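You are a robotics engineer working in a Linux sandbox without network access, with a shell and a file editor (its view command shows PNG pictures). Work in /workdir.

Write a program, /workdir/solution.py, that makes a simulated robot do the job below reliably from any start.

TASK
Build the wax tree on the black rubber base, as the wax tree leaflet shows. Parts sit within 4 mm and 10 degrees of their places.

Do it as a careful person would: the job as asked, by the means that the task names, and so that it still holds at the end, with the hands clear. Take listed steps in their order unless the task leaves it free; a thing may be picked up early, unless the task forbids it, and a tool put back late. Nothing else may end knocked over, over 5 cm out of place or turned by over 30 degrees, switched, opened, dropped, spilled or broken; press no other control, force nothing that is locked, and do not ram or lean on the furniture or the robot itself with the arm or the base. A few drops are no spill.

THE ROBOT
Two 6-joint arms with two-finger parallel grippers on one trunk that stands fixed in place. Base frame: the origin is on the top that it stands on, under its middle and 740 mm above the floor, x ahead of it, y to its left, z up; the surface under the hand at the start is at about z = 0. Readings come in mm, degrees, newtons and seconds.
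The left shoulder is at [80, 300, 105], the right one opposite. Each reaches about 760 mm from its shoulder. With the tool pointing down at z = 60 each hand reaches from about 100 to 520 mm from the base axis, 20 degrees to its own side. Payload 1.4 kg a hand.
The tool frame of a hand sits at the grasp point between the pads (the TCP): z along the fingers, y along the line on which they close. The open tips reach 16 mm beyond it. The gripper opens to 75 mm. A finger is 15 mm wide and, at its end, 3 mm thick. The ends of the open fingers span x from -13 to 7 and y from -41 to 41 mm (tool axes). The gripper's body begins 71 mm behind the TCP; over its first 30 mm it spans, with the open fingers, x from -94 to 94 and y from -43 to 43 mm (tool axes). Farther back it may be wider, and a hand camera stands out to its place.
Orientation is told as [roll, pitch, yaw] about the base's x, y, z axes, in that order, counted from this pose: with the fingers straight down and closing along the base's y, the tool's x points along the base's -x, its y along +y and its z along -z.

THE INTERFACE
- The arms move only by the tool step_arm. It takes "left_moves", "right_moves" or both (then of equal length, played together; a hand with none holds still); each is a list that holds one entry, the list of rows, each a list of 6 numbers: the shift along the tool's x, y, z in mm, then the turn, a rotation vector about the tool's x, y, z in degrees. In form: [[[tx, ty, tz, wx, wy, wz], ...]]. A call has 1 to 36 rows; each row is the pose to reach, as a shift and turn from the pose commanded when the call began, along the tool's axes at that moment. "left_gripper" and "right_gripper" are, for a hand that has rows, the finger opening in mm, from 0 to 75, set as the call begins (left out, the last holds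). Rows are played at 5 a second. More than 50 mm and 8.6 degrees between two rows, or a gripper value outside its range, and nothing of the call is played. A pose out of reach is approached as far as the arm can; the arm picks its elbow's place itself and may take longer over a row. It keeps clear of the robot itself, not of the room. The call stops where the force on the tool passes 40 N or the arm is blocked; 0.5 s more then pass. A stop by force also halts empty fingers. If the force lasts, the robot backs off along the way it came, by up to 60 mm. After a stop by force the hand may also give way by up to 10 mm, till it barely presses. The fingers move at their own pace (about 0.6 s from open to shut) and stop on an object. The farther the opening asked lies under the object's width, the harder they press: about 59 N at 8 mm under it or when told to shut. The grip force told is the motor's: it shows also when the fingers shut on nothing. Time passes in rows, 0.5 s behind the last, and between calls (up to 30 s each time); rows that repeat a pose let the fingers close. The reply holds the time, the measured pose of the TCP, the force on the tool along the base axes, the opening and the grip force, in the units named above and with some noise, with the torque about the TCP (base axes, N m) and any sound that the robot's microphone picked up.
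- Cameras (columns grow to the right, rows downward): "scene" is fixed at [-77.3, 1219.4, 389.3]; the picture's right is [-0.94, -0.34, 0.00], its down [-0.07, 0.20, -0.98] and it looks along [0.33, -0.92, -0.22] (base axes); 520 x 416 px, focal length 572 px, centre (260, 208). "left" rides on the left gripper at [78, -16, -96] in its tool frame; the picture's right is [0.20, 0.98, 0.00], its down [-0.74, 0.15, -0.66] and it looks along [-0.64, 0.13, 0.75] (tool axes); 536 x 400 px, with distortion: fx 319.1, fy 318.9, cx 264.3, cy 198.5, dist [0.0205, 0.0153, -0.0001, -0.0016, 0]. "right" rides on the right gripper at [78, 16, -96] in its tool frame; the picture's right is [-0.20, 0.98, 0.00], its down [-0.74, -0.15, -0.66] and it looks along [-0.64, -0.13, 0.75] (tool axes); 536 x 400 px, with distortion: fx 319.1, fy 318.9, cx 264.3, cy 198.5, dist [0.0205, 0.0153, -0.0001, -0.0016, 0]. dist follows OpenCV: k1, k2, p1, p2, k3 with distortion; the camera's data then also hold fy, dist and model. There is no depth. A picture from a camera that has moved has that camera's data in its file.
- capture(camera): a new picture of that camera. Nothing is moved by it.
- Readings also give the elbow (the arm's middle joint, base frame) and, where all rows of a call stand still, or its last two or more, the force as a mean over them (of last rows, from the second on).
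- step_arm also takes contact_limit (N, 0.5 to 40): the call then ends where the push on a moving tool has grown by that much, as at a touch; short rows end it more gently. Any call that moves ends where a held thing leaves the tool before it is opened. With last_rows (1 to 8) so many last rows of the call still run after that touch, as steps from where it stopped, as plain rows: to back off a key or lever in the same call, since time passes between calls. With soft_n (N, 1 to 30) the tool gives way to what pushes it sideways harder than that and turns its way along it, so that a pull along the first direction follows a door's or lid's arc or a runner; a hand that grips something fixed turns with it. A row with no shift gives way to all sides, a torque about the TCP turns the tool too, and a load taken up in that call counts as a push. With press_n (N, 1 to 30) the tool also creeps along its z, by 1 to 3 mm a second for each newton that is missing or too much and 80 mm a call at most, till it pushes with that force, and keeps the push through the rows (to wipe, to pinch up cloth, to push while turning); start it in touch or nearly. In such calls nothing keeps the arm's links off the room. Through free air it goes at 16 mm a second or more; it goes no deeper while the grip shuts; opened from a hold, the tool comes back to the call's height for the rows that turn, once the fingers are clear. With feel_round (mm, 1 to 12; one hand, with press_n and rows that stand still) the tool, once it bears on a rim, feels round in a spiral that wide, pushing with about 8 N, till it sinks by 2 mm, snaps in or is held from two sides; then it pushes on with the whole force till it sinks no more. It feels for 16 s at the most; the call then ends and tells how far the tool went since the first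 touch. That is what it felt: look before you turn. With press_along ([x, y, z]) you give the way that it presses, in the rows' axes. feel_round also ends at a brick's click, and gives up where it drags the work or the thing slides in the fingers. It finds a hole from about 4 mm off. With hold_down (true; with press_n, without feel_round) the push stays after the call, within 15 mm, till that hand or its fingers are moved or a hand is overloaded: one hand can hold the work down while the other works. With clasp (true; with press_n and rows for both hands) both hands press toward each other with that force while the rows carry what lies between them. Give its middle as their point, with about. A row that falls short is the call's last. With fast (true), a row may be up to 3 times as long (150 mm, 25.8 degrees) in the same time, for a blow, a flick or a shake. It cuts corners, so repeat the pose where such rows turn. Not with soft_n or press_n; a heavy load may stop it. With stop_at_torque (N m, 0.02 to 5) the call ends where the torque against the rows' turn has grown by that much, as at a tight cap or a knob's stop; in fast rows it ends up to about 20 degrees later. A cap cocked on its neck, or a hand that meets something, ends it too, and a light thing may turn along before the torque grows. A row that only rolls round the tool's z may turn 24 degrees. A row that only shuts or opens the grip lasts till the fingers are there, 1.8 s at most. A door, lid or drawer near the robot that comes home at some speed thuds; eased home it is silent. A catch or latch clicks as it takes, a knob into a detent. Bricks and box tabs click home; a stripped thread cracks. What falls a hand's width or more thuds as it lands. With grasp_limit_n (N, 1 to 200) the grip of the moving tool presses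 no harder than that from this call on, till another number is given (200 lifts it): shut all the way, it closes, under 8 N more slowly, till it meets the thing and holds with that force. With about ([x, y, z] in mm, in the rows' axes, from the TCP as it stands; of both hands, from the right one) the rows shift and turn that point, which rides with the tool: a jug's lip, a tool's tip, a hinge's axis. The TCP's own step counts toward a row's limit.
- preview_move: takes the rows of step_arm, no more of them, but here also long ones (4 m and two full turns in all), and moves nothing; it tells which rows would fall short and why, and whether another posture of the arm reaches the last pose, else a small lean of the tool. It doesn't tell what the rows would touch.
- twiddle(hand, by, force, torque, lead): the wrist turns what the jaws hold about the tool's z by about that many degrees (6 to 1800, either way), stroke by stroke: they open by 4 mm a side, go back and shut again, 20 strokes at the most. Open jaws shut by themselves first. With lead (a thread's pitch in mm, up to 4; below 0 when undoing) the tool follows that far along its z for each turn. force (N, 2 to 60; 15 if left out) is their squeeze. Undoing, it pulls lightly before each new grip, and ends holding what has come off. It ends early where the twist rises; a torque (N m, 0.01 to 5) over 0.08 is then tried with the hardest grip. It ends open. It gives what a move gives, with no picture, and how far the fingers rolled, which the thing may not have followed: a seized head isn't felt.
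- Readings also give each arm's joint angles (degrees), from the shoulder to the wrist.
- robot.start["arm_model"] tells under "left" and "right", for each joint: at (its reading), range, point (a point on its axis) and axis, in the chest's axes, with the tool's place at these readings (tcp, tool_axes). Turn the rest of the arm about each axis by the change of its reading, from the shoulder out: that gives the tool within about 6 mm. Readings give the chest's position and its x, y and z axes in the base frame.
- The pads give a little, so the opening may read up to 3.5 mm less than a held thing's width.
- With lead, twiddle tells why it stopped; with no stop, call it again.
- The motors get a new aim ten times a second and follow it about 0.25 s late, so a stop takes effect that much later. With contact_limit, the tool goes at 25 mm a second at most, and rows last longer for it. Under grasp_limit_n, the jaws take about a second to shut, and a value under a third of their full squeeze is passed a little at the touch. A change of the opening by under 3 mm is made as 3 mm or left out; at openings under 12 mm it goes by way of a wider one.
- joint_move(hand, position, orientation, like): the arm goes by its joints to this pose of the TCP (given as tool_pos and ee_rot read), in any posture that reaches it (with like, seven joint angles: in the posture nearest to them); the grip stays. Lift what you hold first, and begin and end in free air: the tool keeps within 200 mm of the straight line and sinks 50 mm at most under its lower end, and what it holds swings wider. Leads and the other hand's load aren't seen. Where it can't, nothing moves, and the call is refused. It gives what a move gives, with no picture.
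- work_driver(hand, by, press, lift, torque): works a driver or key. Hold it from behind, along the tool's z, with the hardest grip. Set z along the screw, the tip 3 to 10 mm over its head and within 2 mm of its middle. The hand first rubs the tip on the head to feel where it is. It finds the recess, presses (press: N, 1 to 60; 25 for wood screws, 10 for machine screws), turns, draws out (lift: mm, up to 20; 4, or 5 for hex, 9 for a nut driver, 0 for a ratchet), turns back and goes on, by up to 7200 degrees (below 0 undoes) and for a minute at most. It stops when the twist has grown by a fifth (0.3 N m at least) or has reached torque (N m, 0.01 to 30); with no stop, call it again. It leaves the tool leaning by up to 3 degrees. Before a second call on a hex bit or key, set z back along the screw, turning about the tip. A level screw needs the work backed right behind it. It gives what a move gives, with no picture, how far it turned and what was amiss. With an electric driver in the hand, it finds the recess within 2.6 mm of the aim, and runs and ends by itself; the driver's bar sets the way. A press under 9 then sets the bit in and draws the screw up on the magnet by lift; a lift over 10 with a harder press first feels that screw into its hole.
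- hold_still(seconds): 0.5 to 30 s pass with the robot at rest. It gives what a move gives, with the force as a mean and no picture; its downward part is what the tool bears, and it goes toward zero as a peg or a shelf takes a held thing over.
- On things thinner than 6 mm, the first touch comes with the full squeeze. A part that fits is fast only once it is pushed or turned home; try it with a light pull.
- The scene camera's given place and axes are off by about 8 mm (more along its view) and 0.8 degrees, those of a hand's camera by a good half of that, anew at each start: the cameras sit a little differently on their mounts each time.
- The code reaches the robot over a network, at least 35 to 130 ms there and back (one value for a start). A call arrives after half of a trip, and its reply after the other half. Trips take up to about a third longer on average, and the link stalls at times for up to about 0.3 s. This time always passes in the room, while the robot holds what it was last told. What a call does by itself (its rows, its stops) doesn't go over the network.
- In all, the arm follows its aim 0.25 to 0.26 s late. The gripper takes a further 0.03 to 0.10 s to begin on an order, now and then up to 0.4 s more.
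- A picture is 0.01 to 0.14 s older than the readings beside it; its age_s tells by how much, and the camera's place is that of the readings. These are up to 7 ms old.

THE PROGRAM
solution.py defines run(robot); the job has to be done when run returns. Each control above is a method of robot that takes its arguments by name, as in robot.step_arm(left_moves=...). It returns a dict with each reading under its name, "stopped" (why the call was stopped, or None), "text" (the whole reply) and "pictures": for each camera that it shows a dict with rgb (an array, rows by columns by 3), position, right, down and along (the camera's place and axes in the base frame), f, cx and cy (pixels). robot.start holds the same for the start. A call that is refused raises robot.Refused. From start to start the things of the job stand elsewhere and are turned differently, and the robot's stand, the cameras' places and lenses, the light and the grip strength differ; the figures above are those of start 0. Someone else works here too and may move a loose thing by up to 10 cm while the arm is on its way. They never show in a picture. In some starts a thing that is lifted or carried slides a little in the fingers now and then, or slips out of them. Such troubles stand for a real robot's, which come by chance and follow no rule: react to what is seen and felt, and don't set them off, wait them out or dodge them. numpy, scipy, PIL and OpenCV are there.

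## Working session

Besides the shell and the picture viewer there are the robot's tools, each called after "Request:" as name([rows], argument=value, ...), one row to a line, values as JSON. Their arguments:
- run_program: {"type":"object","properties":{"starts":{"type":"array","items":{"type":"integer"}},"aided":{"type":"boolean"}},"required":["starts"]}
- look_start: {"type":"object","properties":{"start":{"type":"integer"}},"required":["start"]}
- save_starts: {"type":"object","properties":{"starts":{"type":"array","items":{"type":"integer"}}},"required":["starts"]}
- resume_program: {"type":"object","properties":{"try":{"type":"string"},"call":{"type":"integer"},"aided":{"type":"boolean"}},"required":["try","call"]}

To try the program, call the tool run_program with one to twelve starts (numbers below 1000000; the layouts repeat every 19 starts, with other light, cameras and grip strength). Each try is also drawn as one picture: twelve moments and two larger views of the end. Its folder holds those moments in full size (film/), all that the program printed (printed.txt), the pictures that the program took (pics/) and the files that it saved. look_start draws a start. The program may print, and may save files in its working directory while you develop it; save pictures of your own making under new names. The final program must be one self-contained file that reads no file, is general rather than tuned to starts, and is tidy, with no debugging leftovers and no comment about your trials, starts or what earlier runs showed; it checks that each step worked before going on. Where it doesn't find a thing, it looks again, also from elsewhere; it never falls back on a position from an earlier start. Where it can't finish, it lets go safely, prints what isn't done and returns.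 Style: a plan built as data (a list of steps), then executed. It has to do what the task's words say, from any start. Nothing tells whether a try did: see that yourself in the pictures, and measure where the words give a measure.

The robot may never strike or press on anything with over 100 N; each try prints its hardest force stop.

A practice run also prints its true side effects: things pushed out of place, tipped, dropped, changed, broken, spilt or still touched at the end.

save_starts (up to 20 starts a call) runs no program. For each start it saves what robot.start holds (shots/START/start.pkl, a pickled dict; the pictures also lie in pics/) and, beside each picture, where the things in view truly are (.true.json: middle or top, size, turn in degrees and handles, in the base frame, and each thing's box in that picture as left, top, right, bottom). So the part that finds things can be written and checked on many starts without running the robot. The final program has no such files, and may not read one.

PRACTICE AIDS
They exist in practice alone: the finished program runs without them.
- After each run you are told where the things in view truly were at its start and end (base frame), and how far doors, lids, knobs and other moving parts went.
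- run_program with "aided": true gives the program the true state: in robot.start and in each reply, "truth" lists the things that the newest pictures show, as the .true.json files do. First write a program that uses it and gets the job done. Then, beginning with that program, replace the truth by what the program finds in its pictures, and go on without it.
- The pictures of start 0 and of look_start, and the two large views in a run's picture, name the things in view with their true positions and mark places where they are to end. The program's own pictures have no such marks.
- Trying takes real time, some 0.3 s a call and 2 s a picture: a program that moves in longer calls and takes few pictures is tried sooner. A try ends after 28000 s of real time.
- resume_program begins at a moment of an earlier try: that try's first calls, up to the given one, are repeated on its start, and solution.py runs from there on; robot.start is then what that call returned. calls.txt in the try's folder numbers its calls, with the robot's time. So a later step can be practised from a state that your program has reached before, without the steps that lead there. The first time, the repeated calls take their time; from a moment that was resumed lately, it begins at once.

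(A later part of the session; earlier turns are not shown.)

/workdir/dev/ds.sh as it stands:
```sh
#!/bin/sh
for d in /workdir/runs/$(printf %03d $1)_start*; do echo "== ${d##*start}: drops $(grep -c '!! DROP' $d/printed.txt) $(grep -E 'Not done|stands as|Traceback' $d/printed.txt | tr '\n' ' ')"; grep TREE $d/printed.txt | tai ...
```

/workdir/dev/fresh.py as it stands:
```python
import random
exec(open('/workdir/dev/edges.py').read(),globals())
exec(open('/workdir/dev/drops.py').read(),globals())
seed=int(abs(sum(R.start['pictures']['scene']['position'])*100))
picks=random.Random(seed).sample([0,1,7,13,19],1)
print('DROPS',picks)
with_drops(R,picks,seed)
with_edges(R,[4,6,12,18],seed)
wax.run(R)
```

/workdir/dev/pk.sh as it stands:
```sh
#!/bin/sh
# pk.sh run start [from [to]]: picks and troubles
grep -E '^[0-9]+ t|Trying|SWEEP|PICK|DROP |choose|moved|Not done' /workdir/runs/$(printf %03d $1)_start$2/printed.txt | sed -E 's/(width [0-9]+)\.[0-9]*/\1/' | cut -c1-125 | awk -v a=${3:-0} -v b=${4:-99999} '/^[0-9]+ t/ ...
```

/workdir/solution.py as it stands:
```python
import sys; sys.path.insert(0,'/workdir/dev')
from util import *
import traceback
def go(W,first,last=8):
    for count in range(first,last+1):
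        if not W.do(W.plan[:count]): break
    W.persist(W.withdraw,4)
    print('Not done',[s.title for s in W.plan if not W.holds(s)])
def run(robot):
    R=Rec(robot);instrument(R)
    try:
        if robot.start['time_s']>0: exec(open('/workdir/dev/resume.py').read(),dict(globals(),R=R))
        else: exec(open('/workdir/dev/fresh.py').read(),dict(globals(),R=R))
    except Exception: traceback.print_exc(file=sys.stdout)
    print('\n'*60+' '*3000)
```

Request:
run_program(starts=[158,159,160,161,162,163,164,165,166,167,168,169], aided=true)

```text
start 158: the program ran to its end; ended at 1874 s after 1437 calls; force stops 0; side effects: none; picture: runs/083_start158/film.png
truly, at the start (base frame, mm): rubber sprue base middle [356.0, 237.0, 13.0], turned -124.0 degrees; wax sprue button middle [228.0, 587.0, 21.0], turned -30.0 degrees; wax runner wheel middle [128.0, 481.0, 29.0], turned 130.0 degrees; wax ring pattern middle [216.0, 37.0, 24.0], turned -80.0 degrees; wax ring pattern middle [261.0, 45.0, 24.0], turned -80.0 degrees; wax ring pattern middle [306.0, 53.0, 24.0], turned -80.0 degrees; wax ring pattern middle [352.0, 61.0, 24.0], turned -80.0 degrees; wax runner wheel middle [345.0, 567.0, 29.0], turned -156.0 degrees; wax crescent pattern middle [162.0, 79.0, 20.0], turned -80.0 degrees; wax crescent pattern middle [207.0, 87.0, 20.0], turned -80.0 degrees; wax crescent pattern middle [253.0, 94.0, 20.0], turned -80.0 degrees; wax crescent pattern middle [298.0, 102.0, 20.0], turned -80.0 degrees; wax crescent pattern middle [343.0, 110.0, 20.0], turned -80.0 degrees; wax runner wheel middle [476.0, 535.0, 29.0], turned -129.0 degrees; wax drop pattern middle [227.0, 383.0, 24.0], turned -93.0 degrees; wax drop pattern middle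 [273.0, 380.0, 24.0], turned -93.0 degrees
truly, at the end (base frame, mm): rubber sprue base middle [356.0, 237.0, 13.0], turned -124.0 degrees; wax sprue button middle [356.0, 237.0, 28.0], turned -173.0 degrees; wax runner wheel middle [359.0, 238.0, 66.0], turned 101.0 degrees; wax ring pattern middle [362.0, 268.0, 60.0], turned -3.0 degrees; wax ring pattern middle [386.0, 242.0, 60.0], turned 101.0 degrees; wax ring pattern middle [335.0, 215.0, 60.0], turned -42.0 degrees; wax ring pattern middle [328.0, 250.0, 60.0], turned 60.0 degrees; wax runner wheel middle [356.0, 240.0, 112.0], turned 174.0 degrees; wax crescent pattern middle [335.0, 214.0, 102.0], turned -43.0 degrees; wax crescent pattern middle [359.0, 268.0, 102.0], turned -7.0 degrees; wax crescent pattern middle [386.0, 244.0, 102.0], turned -73.0 degrees; wax crescent pattern middle [327.0, 250.0, 102.0], turned 67.0 degrees; wax runner wheel middle [356.0, 240.0, 158.0], turned 173.0 degrees; wax drop pattern middle [335.0, 215.0, 151.0], turned 137.0 degrees; wax drop pattern middle [328.0, 251.0, 151.0], turned -118.0 degrees; wax drop pattern middle [361.0, 267.0, 151.0], turned -11.0 degrees

start 159: the program ran to its end; ended at 1345 s after 1142 calls; force stops 0; side effects: none; picture: runs/083_start159/film.png
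truly, at the start (base frame, mm): rubber sprue base middle [290.0, 70.0, 13.0], turned -90.0 degrees; wax sprue button middle [155.0, 200.0, 21.0], turned 169.0 degrees; wax runner wheel middle [215.0, 347.0, 29.0], turned 37.0 degrees; wax ring pattern middle [200.0, -142.0, 24.0], turned -72.0 degrees; wax ring pattern middle [244.0, -128.0, 24.0], turned -72.0 degrees; wax ring pattern middle [288.0, -114.0, 24.0], turned -72.0 degrees; wax ring pattern middle [331.0, -101.0, 24.0], turned -72.0 degrees; wax ring pattern middle [375.0, -87.0, 24.0], turned -72.0 degrees; wax runner wheel middle [400.0, 88.0, 29.0], turned -83.0 degrees; wax crescent pattern middle [185.0, -94.0, 20.0], turned -72.0 degrees; wax crescent pattern middle [229.0, -81.0, 20.0], turned -72.0 degrees; wax crescent pattern middle [273.0, -67.0, 20.0], turned -72.0 degrees; wax crescent pattern middle [316.0, -53.0, 20.0], turned -72.0 degrees; wax crescent pattern middle [360.0, -39.0, 20.0], turned -72.0 degrees; wax runner wheel middle [476.0, 370.0, 29.0], turned -112.0 degrees; wax drop pattern middle [217.0, 230.0, 24.0], turned -100.0 degrees
truly, at the end (base frame, mm): rubber sprue base middle [290.0, 70.0, 13.0], turned -90.0 degrees; wax runner wheel middle [292.0, 69.0, 66.0], turned 69.0 degrees; wax ring pattern middle [318.0, 59.0, 60.0], turned -113.0 degrees; wax ring pattern middle [309.0, 94.0, 60.0], turned -39.0 degrees; wax ring pattern middle [273.0, 96.0, 60.0], turned -148.0 degrees; wax ring pattern middle [260.0, 61.0, 60.0], turned -73.0 degrees; wax runner wheel middle [287.0, 70.0, 112.0], turned -76.0 degrees; wax crescent pattern middle [309.0, 94.0, 102.0], turned 141.0 degrees; wax crescent pattern middle [318.0, 59.0, 102.0], turned -110.0 degrees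; wax crescent pattern middle [259.0, 62.0, 102.0], turned -76.0 degrees; wax runner wheel middle [288.0, 73.0, 158.0], turned -149.0 degrees; wax drop pattern middle [310.0, 93.0, 151.0], turned -42.0 degrees; wax drop pattern middle [273.0, 97.0, 151.0], turned 34.0 degrees; wax drop pattern middle [318.0, 58.0, 151.0], turned -114.0 degrees; wax drop pattern middle [287.0, 39.0, 151.0], turned -5.0 degrees; wax drop pattern middle [258.0, 65.0, 151.0], turned -73.0 degrees

start 160: the program ran to its end; ended at 2274 s after 1709 calls; force stops 0; side effects: none; picture: runs/083_start160/film.png
truly, at the start (base frame, mm): rubber sprue base middle [377.0, 256.0, 13.0], turned 135.0 degrees; wax sprue button middle [214.0, 349.0, 21.0], turned -143.0 degrees; wax runner wheel middle [358.0, 563.0, 29.0], turned -80.0 degrees; wax ring pattern middle [130.0, 64.0, 24.0], turned -101.0 degrees; wax ring pattern middle [175.0, 56.0, 24.0], turned -101.0 degrees; wax ring pattern middle [220.0, 48.0, 24.0], turned -101.0 degrees; wax ring pattern middle [265.0, 39.0, 24.0], turned -101.0 degrees; wax ring pattern middle [311.0, 31.0, 24.0], turned -101.0 degrees; wax runner wheel middle [140.0, 556.0, 29.0], turned -177.0 degrees; wax crescent pattern middle [139.0, 114.0, 20.0], turned -101.0 degrees; wax crescent pattern middle [184.0, 105.0, 20.0], turned -101.0 degrees; wax crescent pattern middle [229.0, 97.0, 20.0], turned -101.0 degrees; wax crescent pattern middle [275.0, 88.0, 20.0], turned -101.0 degrees; wax crescent pattern middle [320.0, 80.0, 20.0], turned -101.0 degrees; wax runner wheel middle [497.0, 541.0, 29.0], turned -14.0 degrees; wax drop pattern middle [260.0, 413.0, 24.0], turned -89.0 degrees
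truly, at the end (base frame, mm): rubber sprue base middle [377.0, 256.0, 13.0], turned 135.0 degrees; wax sprue button middle [376.0, 256.0, 28.0], turned 138.0 degrees; wax runner wheel middle [375.0, 258.0, 112.0], turned -150.0 degrees; wax ring pattern middle [367.0, 227.0, 11.0], turned 32.0 degrees; wax ring pattern middle [398.0, 278.0, 60.0], turned -43.0 degrees; wax ring pattern middle [405.0, 240.0, 60.0], turned 72.0 degrees; wax ring pattern middle [372.0, 225.0, 60.0], turned -6.0 degrees; wax ring pattern middle [364.0, 283.0, 60.0], turned 28.0 degrees; wax runner wheel middle [379.0, 258.0, 66.0], turned 136.0 degrees; wax crescent pattern middle [361.0, 282.0, 102.0], turned 33.0 degrees; wax crescent pattern middle [346.0, 249.0, 102.0], turned -78.0 degrees; wax crescent pattern middle [405.0, 242.0, 102.0], turned 67.0 degrees; wax crescent pattern middle [398.0, 277.0, 102.0], turned -47.0 degrees; wax crescent pattern middle [373.0, 225.0, 102.0], turned -8.0 degrees; wax runner wheel middle [374.0, 255.0, 158.0], turned -81.0 degrees; wax drop pattern middle [405.0, 241.0, 151.0], turned -115.0 degrees

start 161: the program ran to its end; ended at 1760 s after 1373 calls; force stops 0; side effects: none; picture: runs/083_start161/film.png
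truly, at the start (base frame, mm): rubber sprue base middle [349.0, 256.0, 13.0], turned 74.0 degrees; wax sprue button middle [271.0, 239.0, 9.0], turned -104.0 degrees; wax ring pattern middle [271.0, 60.0, 24.0], turned -90.0 degrees; wax ring pattern middle [317.0, 60.0, 24.0], turned -90.0 degrees; wax ring pattern middle [363.0, 61.0, 24.0], turned -90.0 degrees; wax ring pattern middle [409.0, 61.0, 24.0], turned -90.0 degrees; wax ring pattern middle [455.0, 61.0, 24.0], turned -90.0 degrees; wax runner wheel middle [250.0, 499.0, 29.0], turned -46.0 degrees; wax crescent pattern middle [271.0, 110.0, 20.0], turned -90.0 degrees; wax crescent pattern middle [317.0, 110.0, 20.0], turned -90.0 degrees; wax crescent pattern middle [363.0, 111.0, 20.0], turned -90.0 degrees; wax crescent pattern middle [409.0, 111.0, 20.0], turned -90.0 degrees; wax crescent pattern middle [455.0, 111.0, 20.0], turned -90.0 degrees; wax runner wheel middle [413.0, 585.0, 29.0], turned 151.0 degrees; wax drop pattern middle [248.0, 388.0, 24.0], turned -83.0 degrees; wax drop pattern middle [294.0, 393.0, 24.0], turned -83.0 degrees
truly, at the end (base frame, mm): rubber sprue base middle [349.0, 256.0, 13.0], turned 74.0 degrees; wax runner wheel middle [349.0, 259.0, 112.0], turned 175.0 degrees; wax ring pattern middle [378.0, 261.0, 60.0], turned -82.0 degrees; wax ring pattern middle [350.0, 288.0, 60.0], turned -8.0 degrees; wax ring pattern middle [328.0, 232.0, 60.0], turned 137.0 degrees; wax ring pattern middle [364.0, 229.0, 60.0], turned 30.0 degrees; wax ring pattern middle [320.0, 268.0, 60.0], turned 69.0 degrees; wax runner wheel middle [346.0, 257.0, 66.0], turned -114.0 degrees; wax crescent pattern middle [379.0, 263.0, 102.0], turned 103.0 degrees; wax crescent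 pattern middle [352.0, 287.0, 102.0], turned -3.0 degrees; wax crescent pattern middle [319.0, 267.0, 102.0], turned -117.0 degrees; wax crescent pattern middle [329.0, 232.0, 102.0], turned -41.0 degrees; wax crescent pattern middle [365.0, 229.0, 102.0], turned 31.0 degrees; wax runner wheel middle [352.0, 256.0, 158.0], turned 101.0 degrees; wax drop pattern middle [321.0, 269.0, 151.0], turned -115.0 degrees; wax drop pattern middle [352.0, 286.0, 151.0], turned -9.0 degrees

start 162: the program ran to its end; ended at 1574 s after 1351 calls; force stops 0; side effects: none; picture: runs/083_start162/film.png
truly, at the start (base frame, mm): rubber sprue base middle [424.0, -14.0, 13.0], turned 165.0 degrees; wax sprue button middle [128.0, -64.0, 21.0], turned -172.0 degrees; wax runner wheel middle [215.0, 311.0, 29.0], turned 51.0 degrees; wax ring pattern middle [256.0, -217.0, 24.0], turned -87.0 degrees; wax ring pattern middle [302.0, -215.0, 24.0], turned -87.0 degrees; wax ring pattern middle [348.0, -213.0, 24.0], turned -87.0 degrees; wax ring pattern middle [394.0, -211.0, 24.0], turned -87.0 degrees; wax ring pattern middle [440.0, -208.0, 24.0], turned -87.0 degrees; wax runner wheel middle [176.0, 154.0, 29.0], turned -105.0 degrees; wax crescent pattern middle [254.0, -167.0, 20.0], turned -87.0 degrees; wax crescent pattern middle [300.0, -165.0, 20.0], turned -87.0 degrees; wax crescent pattern middle [346.0, -163.0, 20.0], turned -87.0 degrees; wax crescent pattern middle [391.0, -161.0, 20.0], turned -87.0 degrees; wax crescent pattern middle [437.0, -159.0, 20.0], turned -87.0 degrees; wax runner wheel middle [304.0, 30.0, 29.0], turned 98.0 degrees; wax drop pattern middle [286.0, 183.0, 24.0], turned -100.0 degrees
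truly, at the end (base frame, mm): rubber sprue base middle [424.0, -14.0, 13.0], turned 165.0 degrees; wax runner wheel middle [427.0, -14.0, 158.0], turned 99.0 degrees; wax ring pattern middle [429.0, 17.0, 60.0], turned 168.0 degrees; wax ring pattern middle [437.0, -43.0, 60.0], turned -148.0 degrees; wax ring pattern middle [395.0, -2.0, 60.0], turned 60.0 degrees; wax ring pattern middle [453.0, -7.0, 60.0], turned -76.0 degrees; wax ring pattern middle [403.0, -38.0, 60.0], turned 132.0 degrees; wax runner wheel middle [425.0, -11.0, 112.0], turned 171.0 degrees; wax crescent pattern middle [402.0, -36.0, 102.0], turned 135.0 degrees; wax crescent pattern middle [438.0, -42.0, 102.0], turned -152.0 degrees; wax crescent pattern middle [429.0, 17.0, 102.0], turned 172.0 degrees; wax crescent pattern middle [454.0, -9.0, 102.0], turned -82.0 degrees; wax crescent pattern middle [396.0, 0.0, 102.0], turned -118.0 degrees; wax runner wheel middle [427.0, -13.0, 66.0], turned 100.0 degrees; wax drop pattern middle [455.0, -11.0, 151.0], turned -81.0 degrees; wax drop pattern middle [440.0, -40.0, 151.0], turned -149.0 degrees

start 163: the program ran to its end; ended at 1402 s after 1168 calls; force stops 0; side effects: none; picture: runs/083_start163/film.png
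truly, at the start (base frame, mm): rubber sprue base middle [334.0, -17.0, 13.0], turned 18.0 degrees; wax sprue button middle [122.0, -23.0, 21.0], turned -92.0 degrees; wax runner wheel middle [100.0, 132.0, 29.0], turned 34.0 degrees; wax ring pattern middle [208.0, -306.0, 24.0], turned -67.0 degrees; wax ring pattern middle [250.0, -288.0, 24.0], turned -67.0 degrees; wax ring pattern middle [293.0, -270.0, 24.0], turned -67.0 degrees; wax ring pattern middle [335.0, -253.0, 24.0], turned -67.0 degrees; wax ring pattern middle [378.0, -235.0, 24.0], turned -67.0 degrees; wax runner wheel middle [281.0, 264.0, 29.0], turned 96.0 degrees; wax crescent pattern middle [189.0, -260.0, 20.0], turned -67.0 degrees; wax crescent pattern middle [231.0, -242.0, 20.0], turned -67.0 degrees; wax crescent pattern middle [274.0, -224.0, 20.0], turned -67.0 degrees; wax crescent pattern middle [316.0, -207.0, 20.0], turned -67.0 degrees; wax crescent pattern middle [358.0, -189.0, 20.0], turned -67.0 degrees; wax runner wheel middle [407.0, 283.0, 29.0], turned 159.0 degrees; wax drop pattern middle [258.0, 100.0, 24.0], turned -90.0 degrees
truly, at the end (base frame, mm): rubber sprue base middle [334.0, -17.0, 13.0], turned 18.0 degrees; wax sprue button middle [334.0, -17.0, 28.0], turned -137.0 degrees; wax runner wheel middle [337.0, -16.0, 158.0], turned 104.0 degrees; wax ring pattern middle [315.0, -41.0, 60.0], turned 145.0 degrees; wax ring pattern middle [333.0, 13.0, 60.0], turned 1.0 degrees; wax ring pattern middle [305.0, -4.0, 60.0], turned 65.0 degrees; wax runner wheel middle [337.0, -16.0, 66.0], turned 106.0 degrees; wax crescent pattern middle [351.0, -43.0, 102.0], turned 33.0 degrees; wax crescent pattern middle [364.0, -11.0, 102.0], turned 100.0 degrees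; wax crescent pattern middle [315.0, -40.0, 102.0], turned -45.0 degrees; wax crescent pattern middle [305.0, -6.0, 102.0], turned -107.0 degrees; wax runner wheel middle [337.0, -16.0, 112.0], turned 105.0 degrees; wax drop pattern middle [351.0, -43.0, 151.0], turned -149.0 degrees; wax drop pattern middle [365.0, -11.0, 151.0], turned -76.0 degrees; wax drop pattern middle [315.0, -41.0, 151.0], turned -39.0 degrees; wax drop pattern middle [307.0, -6.0, 151.0], turned -111.0 degrees

start 164: the program ran to its end; ended at 1383 s after 1226 calls; force stops 0; side effects: none; picture: runs/083_start164/film.png
truly, at the start (base frame, mm): rubber sprue base middle [343.0, -28.0, 13.0], turned -34.0 degrees; wax sprue button middle [463.0, -49.0, 21.0], turned 102.0 degrees; wax runner wheel middle [80.0, 148.0, 29.0], turned 94.0 degrees; wax ring pattern middle [215.0, -285.0, 24.0], turned -66.0 degrees; wax ring pattern middle [257.0, -266.0, 24.0], turned -66.0 degrees; wax ring pattern middle [299.0, -247.0, 24.0], turned -66.0 degrees; wax ring pattern middle [341.0, -228.0, 24.0], turned -66.0 degrees; wax ring pattern middle [383.0, -209.0, 24.0], turned -66.0 degrees; wax runner wheel middle [323.0, 281.0, 29.0], turned 12.0 degrees; wax crescent pattern middle [195.0, -239.0, 20.0], turned -66.0 degrees; wax crescent pattern middle [237.0, -220.0, 20.0], turned -66.0 degrees; wax crescent pattern middle [278.0, -201.0, 20.0], turned -66.0 degrees; wax crescent pattern middle [320.0, -182.0, 20.0], turned -66.0 degrees; wax crescent pattern middle [362.0, -163.0, 20.0], turned -66.0 degrees; wax runner wheel middle [580.0, 247.0, 29.0], turned -88.0 degrees; wax drop pattern middle [227.0, 138.0, 24.0], turned -87.0 degrees
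truly, at the end (base frame, mm): rubber sprue base middle [343.0, -28.0, 13.0], turned -34.0 degrees; wax runner wheel middle [344.0, -31.0, 112.0], turned 39.0 degrees; wax ring pattern middle [371.0, -16.0, 60.0], turned 113.0 degrees; wax ring pattern middle [311.0, -20.0, 60.0], turned 69.0 degrees; wax runner wheel middle [344.0, -31.0, 66.0], turned 37.0 degrees; wax crescent pattern middle [312.0, -21.0, 102.0], turned -105.0 degrees; wax crescent pattern middle [325.0, -54.0, 102.0], turned -35.0 degrees; wax crescent pattern middle [360.0, -52.0, 102.0], turned -142.0 degrees; wax runner wheel middle [339.0, -27.0, 158.0], turned -109.0 degrees; wax drop pattern middle [361.0, -55.0, 151.0], turned -144.0 degrees; wax drop pattern middle [372.0, -21.0, 151.0], turned -74.0 degrees; wax drop pattern middle [312.0, -20.0, 151.0], turned -110.0 degrees; wax drop pattern middle [326.0, -54.0, 151.0], turned -33.0 degrees; wax drop pattern middle [342.0, 2.0, 151.0], turned -2.0 degrees; wax star pattern middle [342.0, -28.0, 199.0], turned -142.0 degrees; wide pattern board middle [290.0, -223.0, 7.0], turned -66.0 degrees

start 165: the program ran to its end; ended at 1431 s after 1159 calls; force stops 0; side effects: none; picture: runs/083_start165/film.png
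truly, at the start (base frame, mm): rubber sprue base middle [349.0, 88.0, 13.0], turned -100.0 degrees; wax sprue button middle [191.0, -34.0, 21.0], turned -41.0 degrees; wax runner wheel middle [140.0, 201.0, 29.0], turned -47.0 degrees; wax ring pattern middle [182.0, -155.0, 24.0], turned -87.0 degrees; wax ring pattern middle [228.0, -153.0, 24.0], turned -87.0 degrees; wax ring pattern middle [274.0, -150.0, 24.0], turned -87.0 degrees; wax ring pattern middle [320.0, -148.0, 24.0], turned -87.0 degrees; wax runner wheel middle [232.0, 328.0, 29.0], turned 63.0 degrees; wax runner wheel middle [384.0, 316.0, 29.0], turned 95.0 degrees; wax drop pattern middle [395.0, 203.0, 24.0], turned -87.0 degrees; wax drop pattern middle [441.0, 205.0, 24.0], turned -87.0 degrees; wax star pattern middle [396.0, -29.0, 24.0], turned -146.0 degrees; pronged bar middle [350.0, -330.0, 9.0], turned 0.0 degrees; pronged bar middle [350.0, -274.0, 9.0], turned 0.0 degrees; narrow pattern board middle [350.0, 201.0, 7.0], turned -87.0 degrees; pronged bar middle [350.0, -386.0, 9.0], turned 0.0 degrees
truly, at the end (base frame, mm): rubber sprue base middle [349.0, 88.0, 13.0], turned -100.0 degrees; wax runner wheel middle [346.0, 87.0, 158.0], turned -69.0 degrees; wax ring pattern middle [320.0, 77.0, 60.0], turned -68.0 degrees; wax runner wheel middle [346.0, 87.0, 112.0], turned -69.0 degrees; wax crescent pattern middle [379.0, 81.0, 102.0], turned -107.0 degrees; wax crescent pattern middle [320.0, 78.0, 102.0], turned -69.0 degrees; wax runner wheel middle [351.0, 88.0, 66.0], turned 75.0 degrees; wax drop pattern middle [348.0, 58.0, 151.0], turned -2.0 degrees; wax drop pattern middle [368.0, 113.0, 151.0], turned -32.0 degrees; wax drop pattern middle [319.0, 79.0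, 151.0], turned -65.0 degrees; wax star pattern middle [349.0, 88.0, 199.0], turned 146.0 degrees; pronged bar middle [350.0, -330.0, 9.0], turned 0.0 degrees; pronged bar middle [350.0, -274.0, 9.0], turned 0.0 degrees; pronged bar middle [350.0, -386.0, 9.0], turned 0.0 degrees; wide pattern board middle [227.0, -128.0, 7.0], turned -87.0 degrees; narrow pattern board middle [352.0, 201.0, 7.0], turned -87.0 degrees

start 166: the program ran to its end; ended at 1200 s after 1166 calls; force stops 0; side effects: none; picture: runs/083_start166/film.png
truly, at the start (base frame, mm): rubber sprue base middle [392.0, 84.0, 13.0], turned 64.0 degrees; wax sprue button middle [443.0, 400.0, 21.0], turned 79.0 degrees; wax runner wheel middle [219.0, 320.0, 29.0], turned -69.0 degrees; wax ring pattern middle [222.0, -123.0, 24.0], turned -84.0 degrees; wax ring pattern middle [268.0, -118.0, 24.0], turned -84.0 degrees; wax ring pattern middle [314.0, -113.0, 24.0], turned -84.0 degrees; wax ring pattern middle [360.0, -109.0, 24.0], turned -84.0 degrees; wax ring pattern middle [405.0, -104.0, 24.0], turned -84.0 degrees; wax runner wheel middle [345.0, 308.0, 29.0], turned 171.0 degrees; wax crescent pattern middle [217.0, -73.0, 20.0], turned -84.0 degrees; wax crescent pattern middle [263.0, -68.0, 20.0], turned -84.0 degrees; wax crescent pattern middle [309.0, -64.0, 20.0], turned -84.0 degrees; wax crescent pattern middle [354.0, -59.0, 20.0], turned -84.0 degrees; wax crescent pattern middle [400.0, -54.0, 20.0], turned -84.0 degrees; wax runner wheel middle [511.0, 370.0, 29.0], turned 71.0 degrees; wax drop pattern middle [258.0, 200.0, 24.0], turned -90.0 degrees
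truly, at the end (base frame, mm): rubber sprue base middle [392.0, 84.0, 13.0], turned 64.0 degrees; wax runner wheel middle [390.0, 83.0, 112.0], turned -37.0 degrees; wax ring pattern middle [372.0, 60.0, 60.0], turned -37.0 degrees; wax ring pattern middle [409.0, 59.0, 60.0], turned -146.0 degrees; wax ring pattern middle [362.0, 95.0, 60.0], turned -112.0 degrees; wax runner wheel middle [394.0, 86.0, 66.0], turned 106.0 degrees; wax crescent pattern middle [372.0, 60.0, 102.0], turned -39.0 degrees; wax crescent pattern middle [362.0, 94.0, 102.0], turned -108.0 degrees; wax runner wheel middle [393.0, 82.0, 158.0], turned 35.0 degrees; wax drop pattern middle [363.0, 97.0, 151.0], turned -110.0 degrees; wax drop pattern middle [409.0, 59.0, 151.0], turned 35.0 degrees; wax drop pattern middle [421.0, 94.0, 151.0], turned -75.0 degrees; wax drop pattern middle [373.0, 60.0, 151.0], turned -36.0 degrees; wax drop pattern middle [392.0, 116.0, 151.0], turned -3.0 degrees; wax star pattern middle [391.0, 85.0, 199.0], turned 142.0 degrees; pronged bar middle [350.0, -330.0, 9.0], turned 0.0 degrees

start 167: the program ran to its end; ended at 1124 s after 760 calls; force stops 0; side effects: none; picture: runs/083_start167/film.png
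truly, at the start (base frame, mm): rubber sprue base middle [361.0, -64.0, 13.0], turned 62.0 degrees; wax sprue button middle [180.0, -46.0, 21.0], turned -107.0 degrees; wax runner wheel middle [169.0, 235.0, 29.0], turned -19.0 degrees; wax ring pattern middle [230.0, -269.0, 24.0], turned -79.0 degrees; wax ring pattern middle [276.0, -260.0, 24.0], turned -79.0 degrees; wax ring pattern middle [321.0, -252.0, 24.0], turned -79.0 degrees; wax ring pattern middle [366.0, -243.0, 24.0], turned -79.0 degrees; wax runner wheel middle [362.0, 285.0, 29.0], turned -110.0 degrees; wax crescent pattern middle [221.0, -219.0, 20.0], turned -79.0 degrees; wax crescent pattern middle [266.0, -211.0, 20.0], turned -79.0 degrees; wax crescent pattern middle [312.0, -203.0, 20.0], turned -79.0 degrees; wax crescent pattern middle [357.0, -194.0, 20.0], turned -79.0 degrees; wax runner wheel middle [521.0, 291.0, 29.0], turned -105.0 degrees; wax drop pattern middle [176.0, 68.0, 24.0], turned -86.0 degrees; wax drop pattern middle [222.0, 70.0, 24.0], turned -86.0 degrees; wax star pattern middle [255.0, -127.0, 8.0], turned -6.0 degrees
truly, at the end (base frame, mm): rubber sprue base middle [363.0, -63.0, 13.0], turned 62.0 degrees; wax sprue button middle [363.0, -64.0, 29.0], turned -138.0 degrees; wax runner wheel middle [169.0, 235.0, 29.0], turned -19.0 degrees; wax ring pattern middle [450.0, 4.0, 3.0], turned 175.0 degrees; wax ring pattern middle [416.0, 29.0, 3.0], turned 110.0 degrees; wax ring pattern middle [363.0, -121.0, 20.0], turned -142.0 degrees; wax runner wheel middle [447.0, -164.0, 20.0], turned 31.0 degrees; wax crescent pattern middle [222.0, -219.0, 20.0], turned -79.0 degrees; wax crescent pattern middle [267.0, -211.0, 20.0], turned -79.0 degrees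; wax crescent pattern middle [312.0, -202.0, 20.0], turned -79.0 degrees; wax crescent pattern middle [357.0, -194.0, 20.0], turned -79.0 degrees; wax runner wheel middle [521.0, 291.0, 29.0], turned -105.0 degrees; wax drop pattern middle [176.0, 70.0, 24.0], turned -84.0 degrees; wax drop pattern middle [221.0, 75.0, 24.0], turned -84.0 degrees; wax drop pattern middle [313.0, 84.0, 24.0], turned -85.0 degrees; wax drop pattern middle [359.0, 88.0, 24.0], turned -85.0 degrees

start 168: the program ran to its end; ended at 1683 s after 1346 calls; force stops 0; side effects: none; picture: runs/083_start168/film.png
truly, at the start (base frame, mm): rubber sprue base middle [337.0, 183.0, 13.0], turned -86.0 degrees; wax sprue button middle [427.0, 229.0, 21.0], turned 10.0 degrees; wax runner wheel middle [276.0, 382.0, 29.0], turned 13.0 degrees; wax ring pattern middle [252.0, 19.0, 24.0], turned -91.0 degrees; wax ring pattern middle [298.0, 18.0, 24.0], turned -91.0 degrees; wax ring pattern middle [344.0, 17.0, 24.0], turned -91.0 degrees; wax ring pattern middle [390.0, 17.0, 24.0], turned -91.0 degrees; wax ring pattern middle [436.0, 16.0, 24.0], turned -91.0 degrees; wax runner wheel middle [97.0, 451.0, 29.0], turned -125.0 degrees; wax crescent pattern middle [253.0, 69.0, 20.0], turned -91.0 degrees; wax crescent pattern middle [299.0, 68.0, 20.0], turned -91.0 degrees; wax crescent pattern middle [345.0, 67.0, 20.0], turned -91.0 degrees; wax crescent pattern middle [391.0, 67.0, 20.0], turned -91.0 degrees; wax crescent pattern middle [437.0, 66.0, 20.0], turned -91.0 degrees; wax runner wheel middle [438.0, 407.0, 29.0], turned -117.0 degrees; wax drop pattern middle [258.0, 300.0, 24.0], turned -90.0 degrees
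truly, at the end (base frame, mm): rubber sprue base middle [337.0, 183.0, 13.0], turned -86.0 degrees; wax sprue button middle [337.0, 183.0, 28.0], turned -56.0 degrees; wax runner wheel middle [335.0, 185.0, 66.0], turned -128.0 degrees; wax ring pattern middle [312.0, 203.0, 60.0], turned 51.0 degrees; wax ring pattern middle [346.0, 213.0, 60.0], turned -16.0 degrees; wax ring pattern middle [368.0, 184.0, 60.0], turned 90.0 degrees; wax ring pattern middle [310.0, 167.0, 60.0], turned -51.0 degrees; wax runner wheel middle [335.0, 185.0, 158.0], turned -129.0 degrees; wax crescent pattern middle [343.0, 154.0, 102.0], turned -170.0 degrees; wax crescent pattern middle [368.0, 181.0, 102.0], turned 91.0 degrees; wax crescent pattern middle [313.0, 203.0, 102.0], turned -129.0 degrees; wax crescent pattern middle [311.0, 167.0, 102.0], turned -59.0 degrees; wax crescent pattern middle [350.0, 212.0, 102.0], turned -17.0 degrees; wax runner wheel middle [335.0, 185.0, 112.0], turned -130.0 degrees; wax drop pattern middle [313.0, 203.0, 151.0], turned 47.0 degrees; wax drop pattern middle [347.0, 153.0, 151.0], turned 15.0 degrees

start 169: the program ran to its end; ended at 1244 s after 1142 calls; force stops 0; side effects: none; picture: runs/083_start169/film.png
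truly, at the start (base frame, mm): rubber sprue base middle [339.0, -37.0, 13.0], turned -96.0 degrees; wax sprue button middle [147.0, -43.0, 21.0], turned -138.0 degrees; wax runner wheel middle [251.0, 301.0, 29.0], turned -81.0 degrees; wax ring pattern middle [268.0, -273.0, 24.0], turned -92.0 degrees; wax ring pattern middle [314.0, -274.0, 24.0], turned -92.0 degrees; wax ring pattern middle [360.0, -276.0, 24.0], turned -92.0 degrees; wax ring pattern middle [406.0, -277.0, 24.0], turned -92.0 degrees; wax ring pattern middle [452.0, -279.0, 24.0], turned -92.0 degrees; wax crescent pattern middle [316.0, -224.0, 20.0], turned -92.0 degrees; wax crescent pattern middle [362.0, -226.0, 20.0], turned -92.0 degrees; wax crescent pattern middle [408.0, -227.0, 20.0], turned -92.0 degrees; wax crescent pattern middle [454.0, -229.0, 20.0], turned -92.0 degrees; wax runner wheel middle [444.0, 302.0, 29.0], turned -14.0 degrees; wax drop pattern middle [166.0, 71.0, 24.0], turned -75.0 degrees; wax drop pattern middle [211.0, 83.0, 24.0], turned -75.0 degrees; wax drop pattern middle [255.0, 94.0, 24.0], turned -75.0 degrees
truly, at the end (base frame, mm): rubber sprue base middle [339.0, -37.0, 13.0], turned -96.0 degrees; wax runner wheel middle [336.0, -39.0, 66.0], turned -51.0 degrees; wax ring pattern middle [349.0, -66.0, 60.0], turned -155.0 degrees; wax runner wheel middle [339.0, -34.0, 158.0], turned 167.0 degrees; wax crescent pattern middle [369.0, -36.0, 102.0], turned -88.0 degrees; wax crescent pattern middle [348.0, -66.0, 102.0], turned -158.0 degrees; wax drop pattern middle [369.0, -34.0, 151.0], turned -83.0 degrees; wax drop pattern middle [351.0, -65.0, 151.0], turned 21.0 degrees; wax drop pattern middle [314.0, -55.0, 151.0], turned -53.0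 degrees; wax drop pattern middle [347.0, -7.0, 151.0], turned -14.0 degrees; wax star pattern middle [338.0, -37.0, 199.0], turned -89.0 degrees; pronged bar middle [350.0, -374.0, 9.0], turned 0.0 degrees; wide pattern board middle [362.0, -251.0, 7.0], turned -92.0 degrees; pronged bar middle [350.0, -430.0, 9.0], turned 0.0 degrees; narrow pattern board middle [258.0, 94.0, 7.0], turned -75.0 degrees; pronged bar middle [350.0, -486.0, 9.0], turned 0.0 degrees
```

```bash
cd /workdir; cp final_candidate_4.py solution.py; sh dev/ds.sh 83; sh dev/pk.sh 83 167; sh dev/pk.sh 83 160 0 1000
```

```text
== 158: drops 3 The wax tree stands as the leaflet shows it. 
TREE bu -0/0 | wh -2/0 | ri +2/1 -2/1 +0/1 +5/8 -4/1 | wh +1/0 | cr -1/0 +0/0 +6/0 -0/0 +2/1 | wh +0/0 | dr +1/0 -0/0 +1/0 -4/8 -2/0 | st +0/0
      1 Trying again: stopped in row 12 (right hand): the held thing left the tool; the commanded pose is now the meas
      1 Trying again: the right arm fell short.
      1 Trying again: the ring sits badly in the hand.
== 159: drops 4 The wax tree stands as the leaflet shows it. 
TREE bu +0/0 | wh -1/0 | ri -1/0 -1/0 +0/0 -1/0 +2/9 | wh -0/0 | cr +1/0 +2/0 +1/0 +2/8 -0/0 | wh -2/0 | dr +5/7 +1/0 -1/0 -1/0 +3/0 | st -1/0
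      1 Trying again: the drop sits badly in the hand.
== 160: drops 2 Not done: set the rings into the first wheel. 
TREE bu +0/0 | wh +2/0 | ri +3/0 +7/7 +3/0 +1/3 | wh +2/0 | cr +0/0 -1/0 +2/0 -4/7 +3/0 | wh +0/0 | dr +0/4 -3/8 +3/0 -2/1 -2/7 | st -0/0
      3 Trying again: no way is seen to set the rings into the first wheel.
      1 Trying again: the crescent is not where it should be.
      1 Trying again: the ring is not where it should be.
      1 Trying again: the ring sits badly in the hand.
== 161: drops 4 The wax tree stands as the leaflet shows it. 
TREE bu -0/0 | wh +0/0 | ri -1/0 -0/0 -4/8 +0/7 +3/0 | wh -0/0 | cr +0/0 -0/0 +2/0 -3/8 -0/0 | wh -3/1 | dr +3/5 -3/1 +3/0 +3/5 -0/1 | st -1/1
      1 Trying again: the left arm fell short.
      1 Trying again: the ring sits badly in the hand.
== 162: drops 5 The wax tree stands as the leaflet shows it. 
TREE bu +0/0 | wh +2/0 | ri +4/8 +4/8 -4/0 -4/8 -4/8 | wh -1/0 | cr -1/0 -0/0 +1/0 -1/0 +1/0 | wh -1/0 | dr +4/8 -1/7 -2/6 +2/0 -1/0 | st +1/0
== 163: drops 3 The wax tree stands as the leaflet shows it. 
TREE bu +0/0 | wh -2/0 | ri -1/1 -5/8 +1/7 -6/6 +3/0 | wh -1/0 | cr -5/7 +1/0 -5/8 +4/0 +5/0 | wh -2/0 | dr -1/0 +1/6 -1/0 +0/6 +1/0 | st +0/0
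      1 Trying again: the drop sits badly in the hand.
      1 Trying again: the ring sits badly in the hand.
== 164: drops 4 The wax tree stands as the leaflet shows it. 
TREE bu +0/0 | wh -2/0 | ri +1/0 +3/8 -2/5 -3/6 +4/8 | wh +2/0 | cr -2/0 -1/6 +0/0 -1/0 -0/0 | wh -2/0 | dr +3/8 +1/6 -1/7 -2/0 -2/6 | st +1/1
      1 Trying again: the ring sits badly in the hand.
== 165: drops 2 The wax tree stands as the leaflet shows it. 
TREE bu +0/0 | wh -1/0 | ri +1/0 -1/0 +0/0 -0/0 +2/0 | wh -0/0 | cr -0/0 -0/0 -0/0 -2/0 +2/0 | wh -0/0 | dr -5/8 -4/0 +2/7 -2/7 +5/8 | st -1/0
      1 Trying again: the crescent is not where it should be.
      1 Trying again: the drop sits badly in the hand.
      2 Trying again: the ring sits badly in the hand.
== 166: drops 2 The wax tree stands as the leaflet shows it. 
TREE bu +0/0 | wh -1/0 | ri -2/0 +1/1 +0/0 -1/0 +2/0 | wh +1/0 | cr -3/0 -2/0 +1/0 +1/7 -2/0 | wh +1/0 | dr -2/0 +1/0 -2/0 -1/0 +1/7 | st +0/0
      1 Trying again: the drop sits badly in the hand.
      2 Trying again: the ring sits badly in the hand.
== 167: drops 1 Not done: set the rings into the first wheel. Not done: set the second wheel on the first. Not done: set the crescents into the second wheel. Not done: set the third wheel on the second. Not done: set the drops into the third wheel. Not done: set the star on top. 
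TREE bu -0/2 | wh -1/8??????? | ri -5/8 -2/9 +5/8 +5/6
      1 Trying again: the ring is not where it should be.
      1 Trying again: the ring sits badly in the hand.
     13 Trying again: the wheel is not where it should be.
== 168: drops 4 The wax tree stands as the leaflet shows it. 
TREE bu +0/0 | wh -1/0 | ri -1/0 +2/7 -2/7 +0/7 +2/8 | wh -2/0 | cr -5/5 +5/0 +4/8 -0/0 -1/0 | wh -0/0 | dr +1/6 -1/6 +0/0 -4/0 -1/4 | st -1/0
      2 Trying again: the ring is not where it should be.
== 169: drops 2 The wax tree stands as the leaflet shows it. 
TREE bu -0/0 | wh +2/0 | ri +5/0 +6/1 -3/0 +1/6 -1/1 | wh -1/0 | cr -0/0 +3/0 +0/0 -1/1 +3/0 | wh +2/0 | dr -4/8 -0/0 +2/0 -1/7 +3/8 | st -1/0
      1 Trying again: the drop sits badly in the hand.
      1 Trying again: the left arm fell short.
      1 Trying again: the right hand does not come to rest at its goal.
      1 Trying again: the ring sits badly in the hand.
PICK 48 right button(171.3,-44.5,-0.0 y0 l0.1 e4 m0) width 19 tilt 20 6 0.8
PICK 86 left wheel(355.3,287.4,0.0 y-2 l0.1 e3 m0) width 19 tilt 25 8 3.6
PICK 130 right ring(178.0,-275.7,5.0 y101 l0.1 e2 m0) width 22 tilt -25 68 0.4
PICK 172 right ring(268.8,-258.4,5.0 y101 l0.2 e7 m0) width 6 tilt 20 10 0.1
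PICK 217 left ring(314.1,-249.4,5.1 y100 l0.2 e7 m0) width 6 tilt 45 9 0.1
232 Trying again: the ring sits badly in the hand. 
PICK 261 right ring(223.3,-267.0,5.0 y101 l0.4 e9 m0) width 6 tilt 25 9 0.1
PICK 312 right ring(359.3,-240.8,5.0 y101 l0.4 e8 m0) width 6 tilt -40 9 0.0
PICK 336 right ring(325.1,-312.1,8.2 y-152 l87.7 e11 m0) width 6 tilt -115 
358    !! DROP 358 ring head [ 336.25 -306.56   35.19] 
358 Trying again: dropped on purpose. 
PICK 364 right ring(347.9,-283.4,10.3 y35 l89.1 e2 m0) width 6 tilt -89 102 relay
PICK 391 right ring(353.7,-92.1,41.2 y1 l7.3 e11 m0) width 6 tilt 30 12 5.0
PICK 430 right ring(166.4,-400.5,-0.3 y-28 l79.9 e2 m0) width 22 tilt 80 68 relay
PICK 464 right ring(323.2,-72.5,41.2 y115 l7.9 e14 m0) width 6 tilt 10 20 11.2
470    !! moved 471 rubber sprue base [361. -64.  13.] [363. -63.  13.] 
474 Trying again: the ring is not where it should be. 
484    !! SWEEP 484 ring(370.0,-128.5,21.1 y-132 l86.7 e2 m0) (25, 'right', array([ 376., -109.,   38.]), array([ 296., -131.,    
PICK 491 right ring(139.5,-141.5,0.3 y-177 l78.8 e4 m0) width 22 tilt 52 57 7.6
512 Trying again: the wheel is not where it should be. 
519 Trying again: the wheel is not where it should be. 
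526 Trying again: the wheel is not where it should be. 
PICK 545 right ring(129.9,-131.3,0.8 y116 l81.0 e2 m0) width 22 tilt 56 54 8.9
560 Trying again: the wheel is not where it should be. 
567 Trying again: the wheel is not where it should be. 
574 Trying again: the wheel is not where it should be. 
PICK 594 right ring(126.6,-129.0,2.5 y117 l86.1 e2 m0) width 22 tilt 71 74 relay
PICK 617 right ring(134.4,-142.7,2.1 y177 l83.1 e4 m0) width 22 tilt 54 53 6.4
633 Trying again: the wheel is not where it should be. 
640 Trying again: the wheel is not where it should be. 
647 Trying again: the wheel is not where it should be. 
667    !! SWEEP 667 ring(278.5,-43.2,3.9 y-176 l85.6 e2 m0) (-5, 'left', array([273., -49.,  20.]), array([273.,  49.,  20.]), 22 
PICK 675 right ring(129.0,-128.2,-0.2 y117 l81.0 e3 m0) width 22 tilt 56 57 6.7
693 Trying again: the wheel is not where it should be. 
700 Trying again: the wheel is not where it should be. 
707 Trying again: the wheel is not where it should be. 
PICK 728 right ring(128.0,-129.9,1.5 y111 l82.7 e2 m0) width 22 tilt 56 56 7.3
743 Trying again: the wheel is not where it should be. 
758 Not done: set the rings into the first wheel. 
758 Not done: set the second wheel on the first. 
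758 Not done: set the crescents into the second wheel. 
758 Not done: set the third wheel on the second. 
758 Not done: set the drops into the third wheel. 
758 Not done: set the star on top. 
PICK 54 left button(208.2,349.2,-0.0 y0 l0.1 e4 m0) width 19 tilt 10 6 0.3
PICK 104 left wheel(129.6,551.4,0.0 y4 l0.1 e4 m0) width 19 tilt 20 3 6.3
PICK 140 left ring(309.7,31.5,5.0 y80 l0.3 e4 m0) width 6 tilt 25 8 0.2
PICK 190 left ring(218.6,46.8,5.0 y81 l0.2 e4 m0) width 6 tilt 25 8 0.1
PICK 246 left ring(127.5,61.9,4.9 y81 l0.1 e4 m0) width 6 tilt 50 7 0.1
PICK 284 left ring(407.3,8.4,7.1 y37 l82.6 e7 m0) width 6 tilt -105 
306    !! DROP 306 ring head [389.13  -9.29  35.31] 
306 Trying again: dropped on purpose. 
PICK 312 left ring(390.1,-35.0,9.9 y-27 l89.8 e2 m0) width 15 tilt 77 74 relay
322 Trying again: the ring sits badly in the hand. 
363 Trying again: the ring is not where it should be. 
PICK 418 left ring(173.7,54.8,5.0 y80 l0.2 e7 m0) width 6 tilt 25 7 0.1
PICK 503 left ring(264.8,39.4,5.1 y80 l0.1 e13 m0) width 6 tilt 25 7 0.0
586 Trying again: no way is seen to set the rings into the first wheel. 
641 Trying again: no way is seen to set the rings into the first wheel. 
695 Trying again: no way is seen to set the rings into the first wheel. 
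PICK 717 left wheel(350.2,565.8,0.0 y29 l0.1 e8 m0) width 19 tilt 25 6 0.3
PICK 762 left crescent(136.8,111.8,5.1 y80 l0.3 e9 m0) width 6 tilt 20 12 0.3
778    !! DROP 779 crescent [136.98 110.98  60.63] 
778 Trying again: dropped on purpose. 
PICK 807 left crescent(133.6,100.7,15.9 y46 l67.1 e3 m0) width 9 tilt 96 61 relay
PICK 865 left crescent(227.5,96.5,4.9 y80 l0.1 e12 m0) width 6 tilt 30 10 0.1
PICK 924 left crescent(205.0,515.9,1.3 y106 l81.0 e2 m0) width 23 tilt 81 55 relay
PICK 951 left crescent(16.8,511.5,0.6 y106 l84.3 e3 m0) width 23 tilt 62 42 8.9
```

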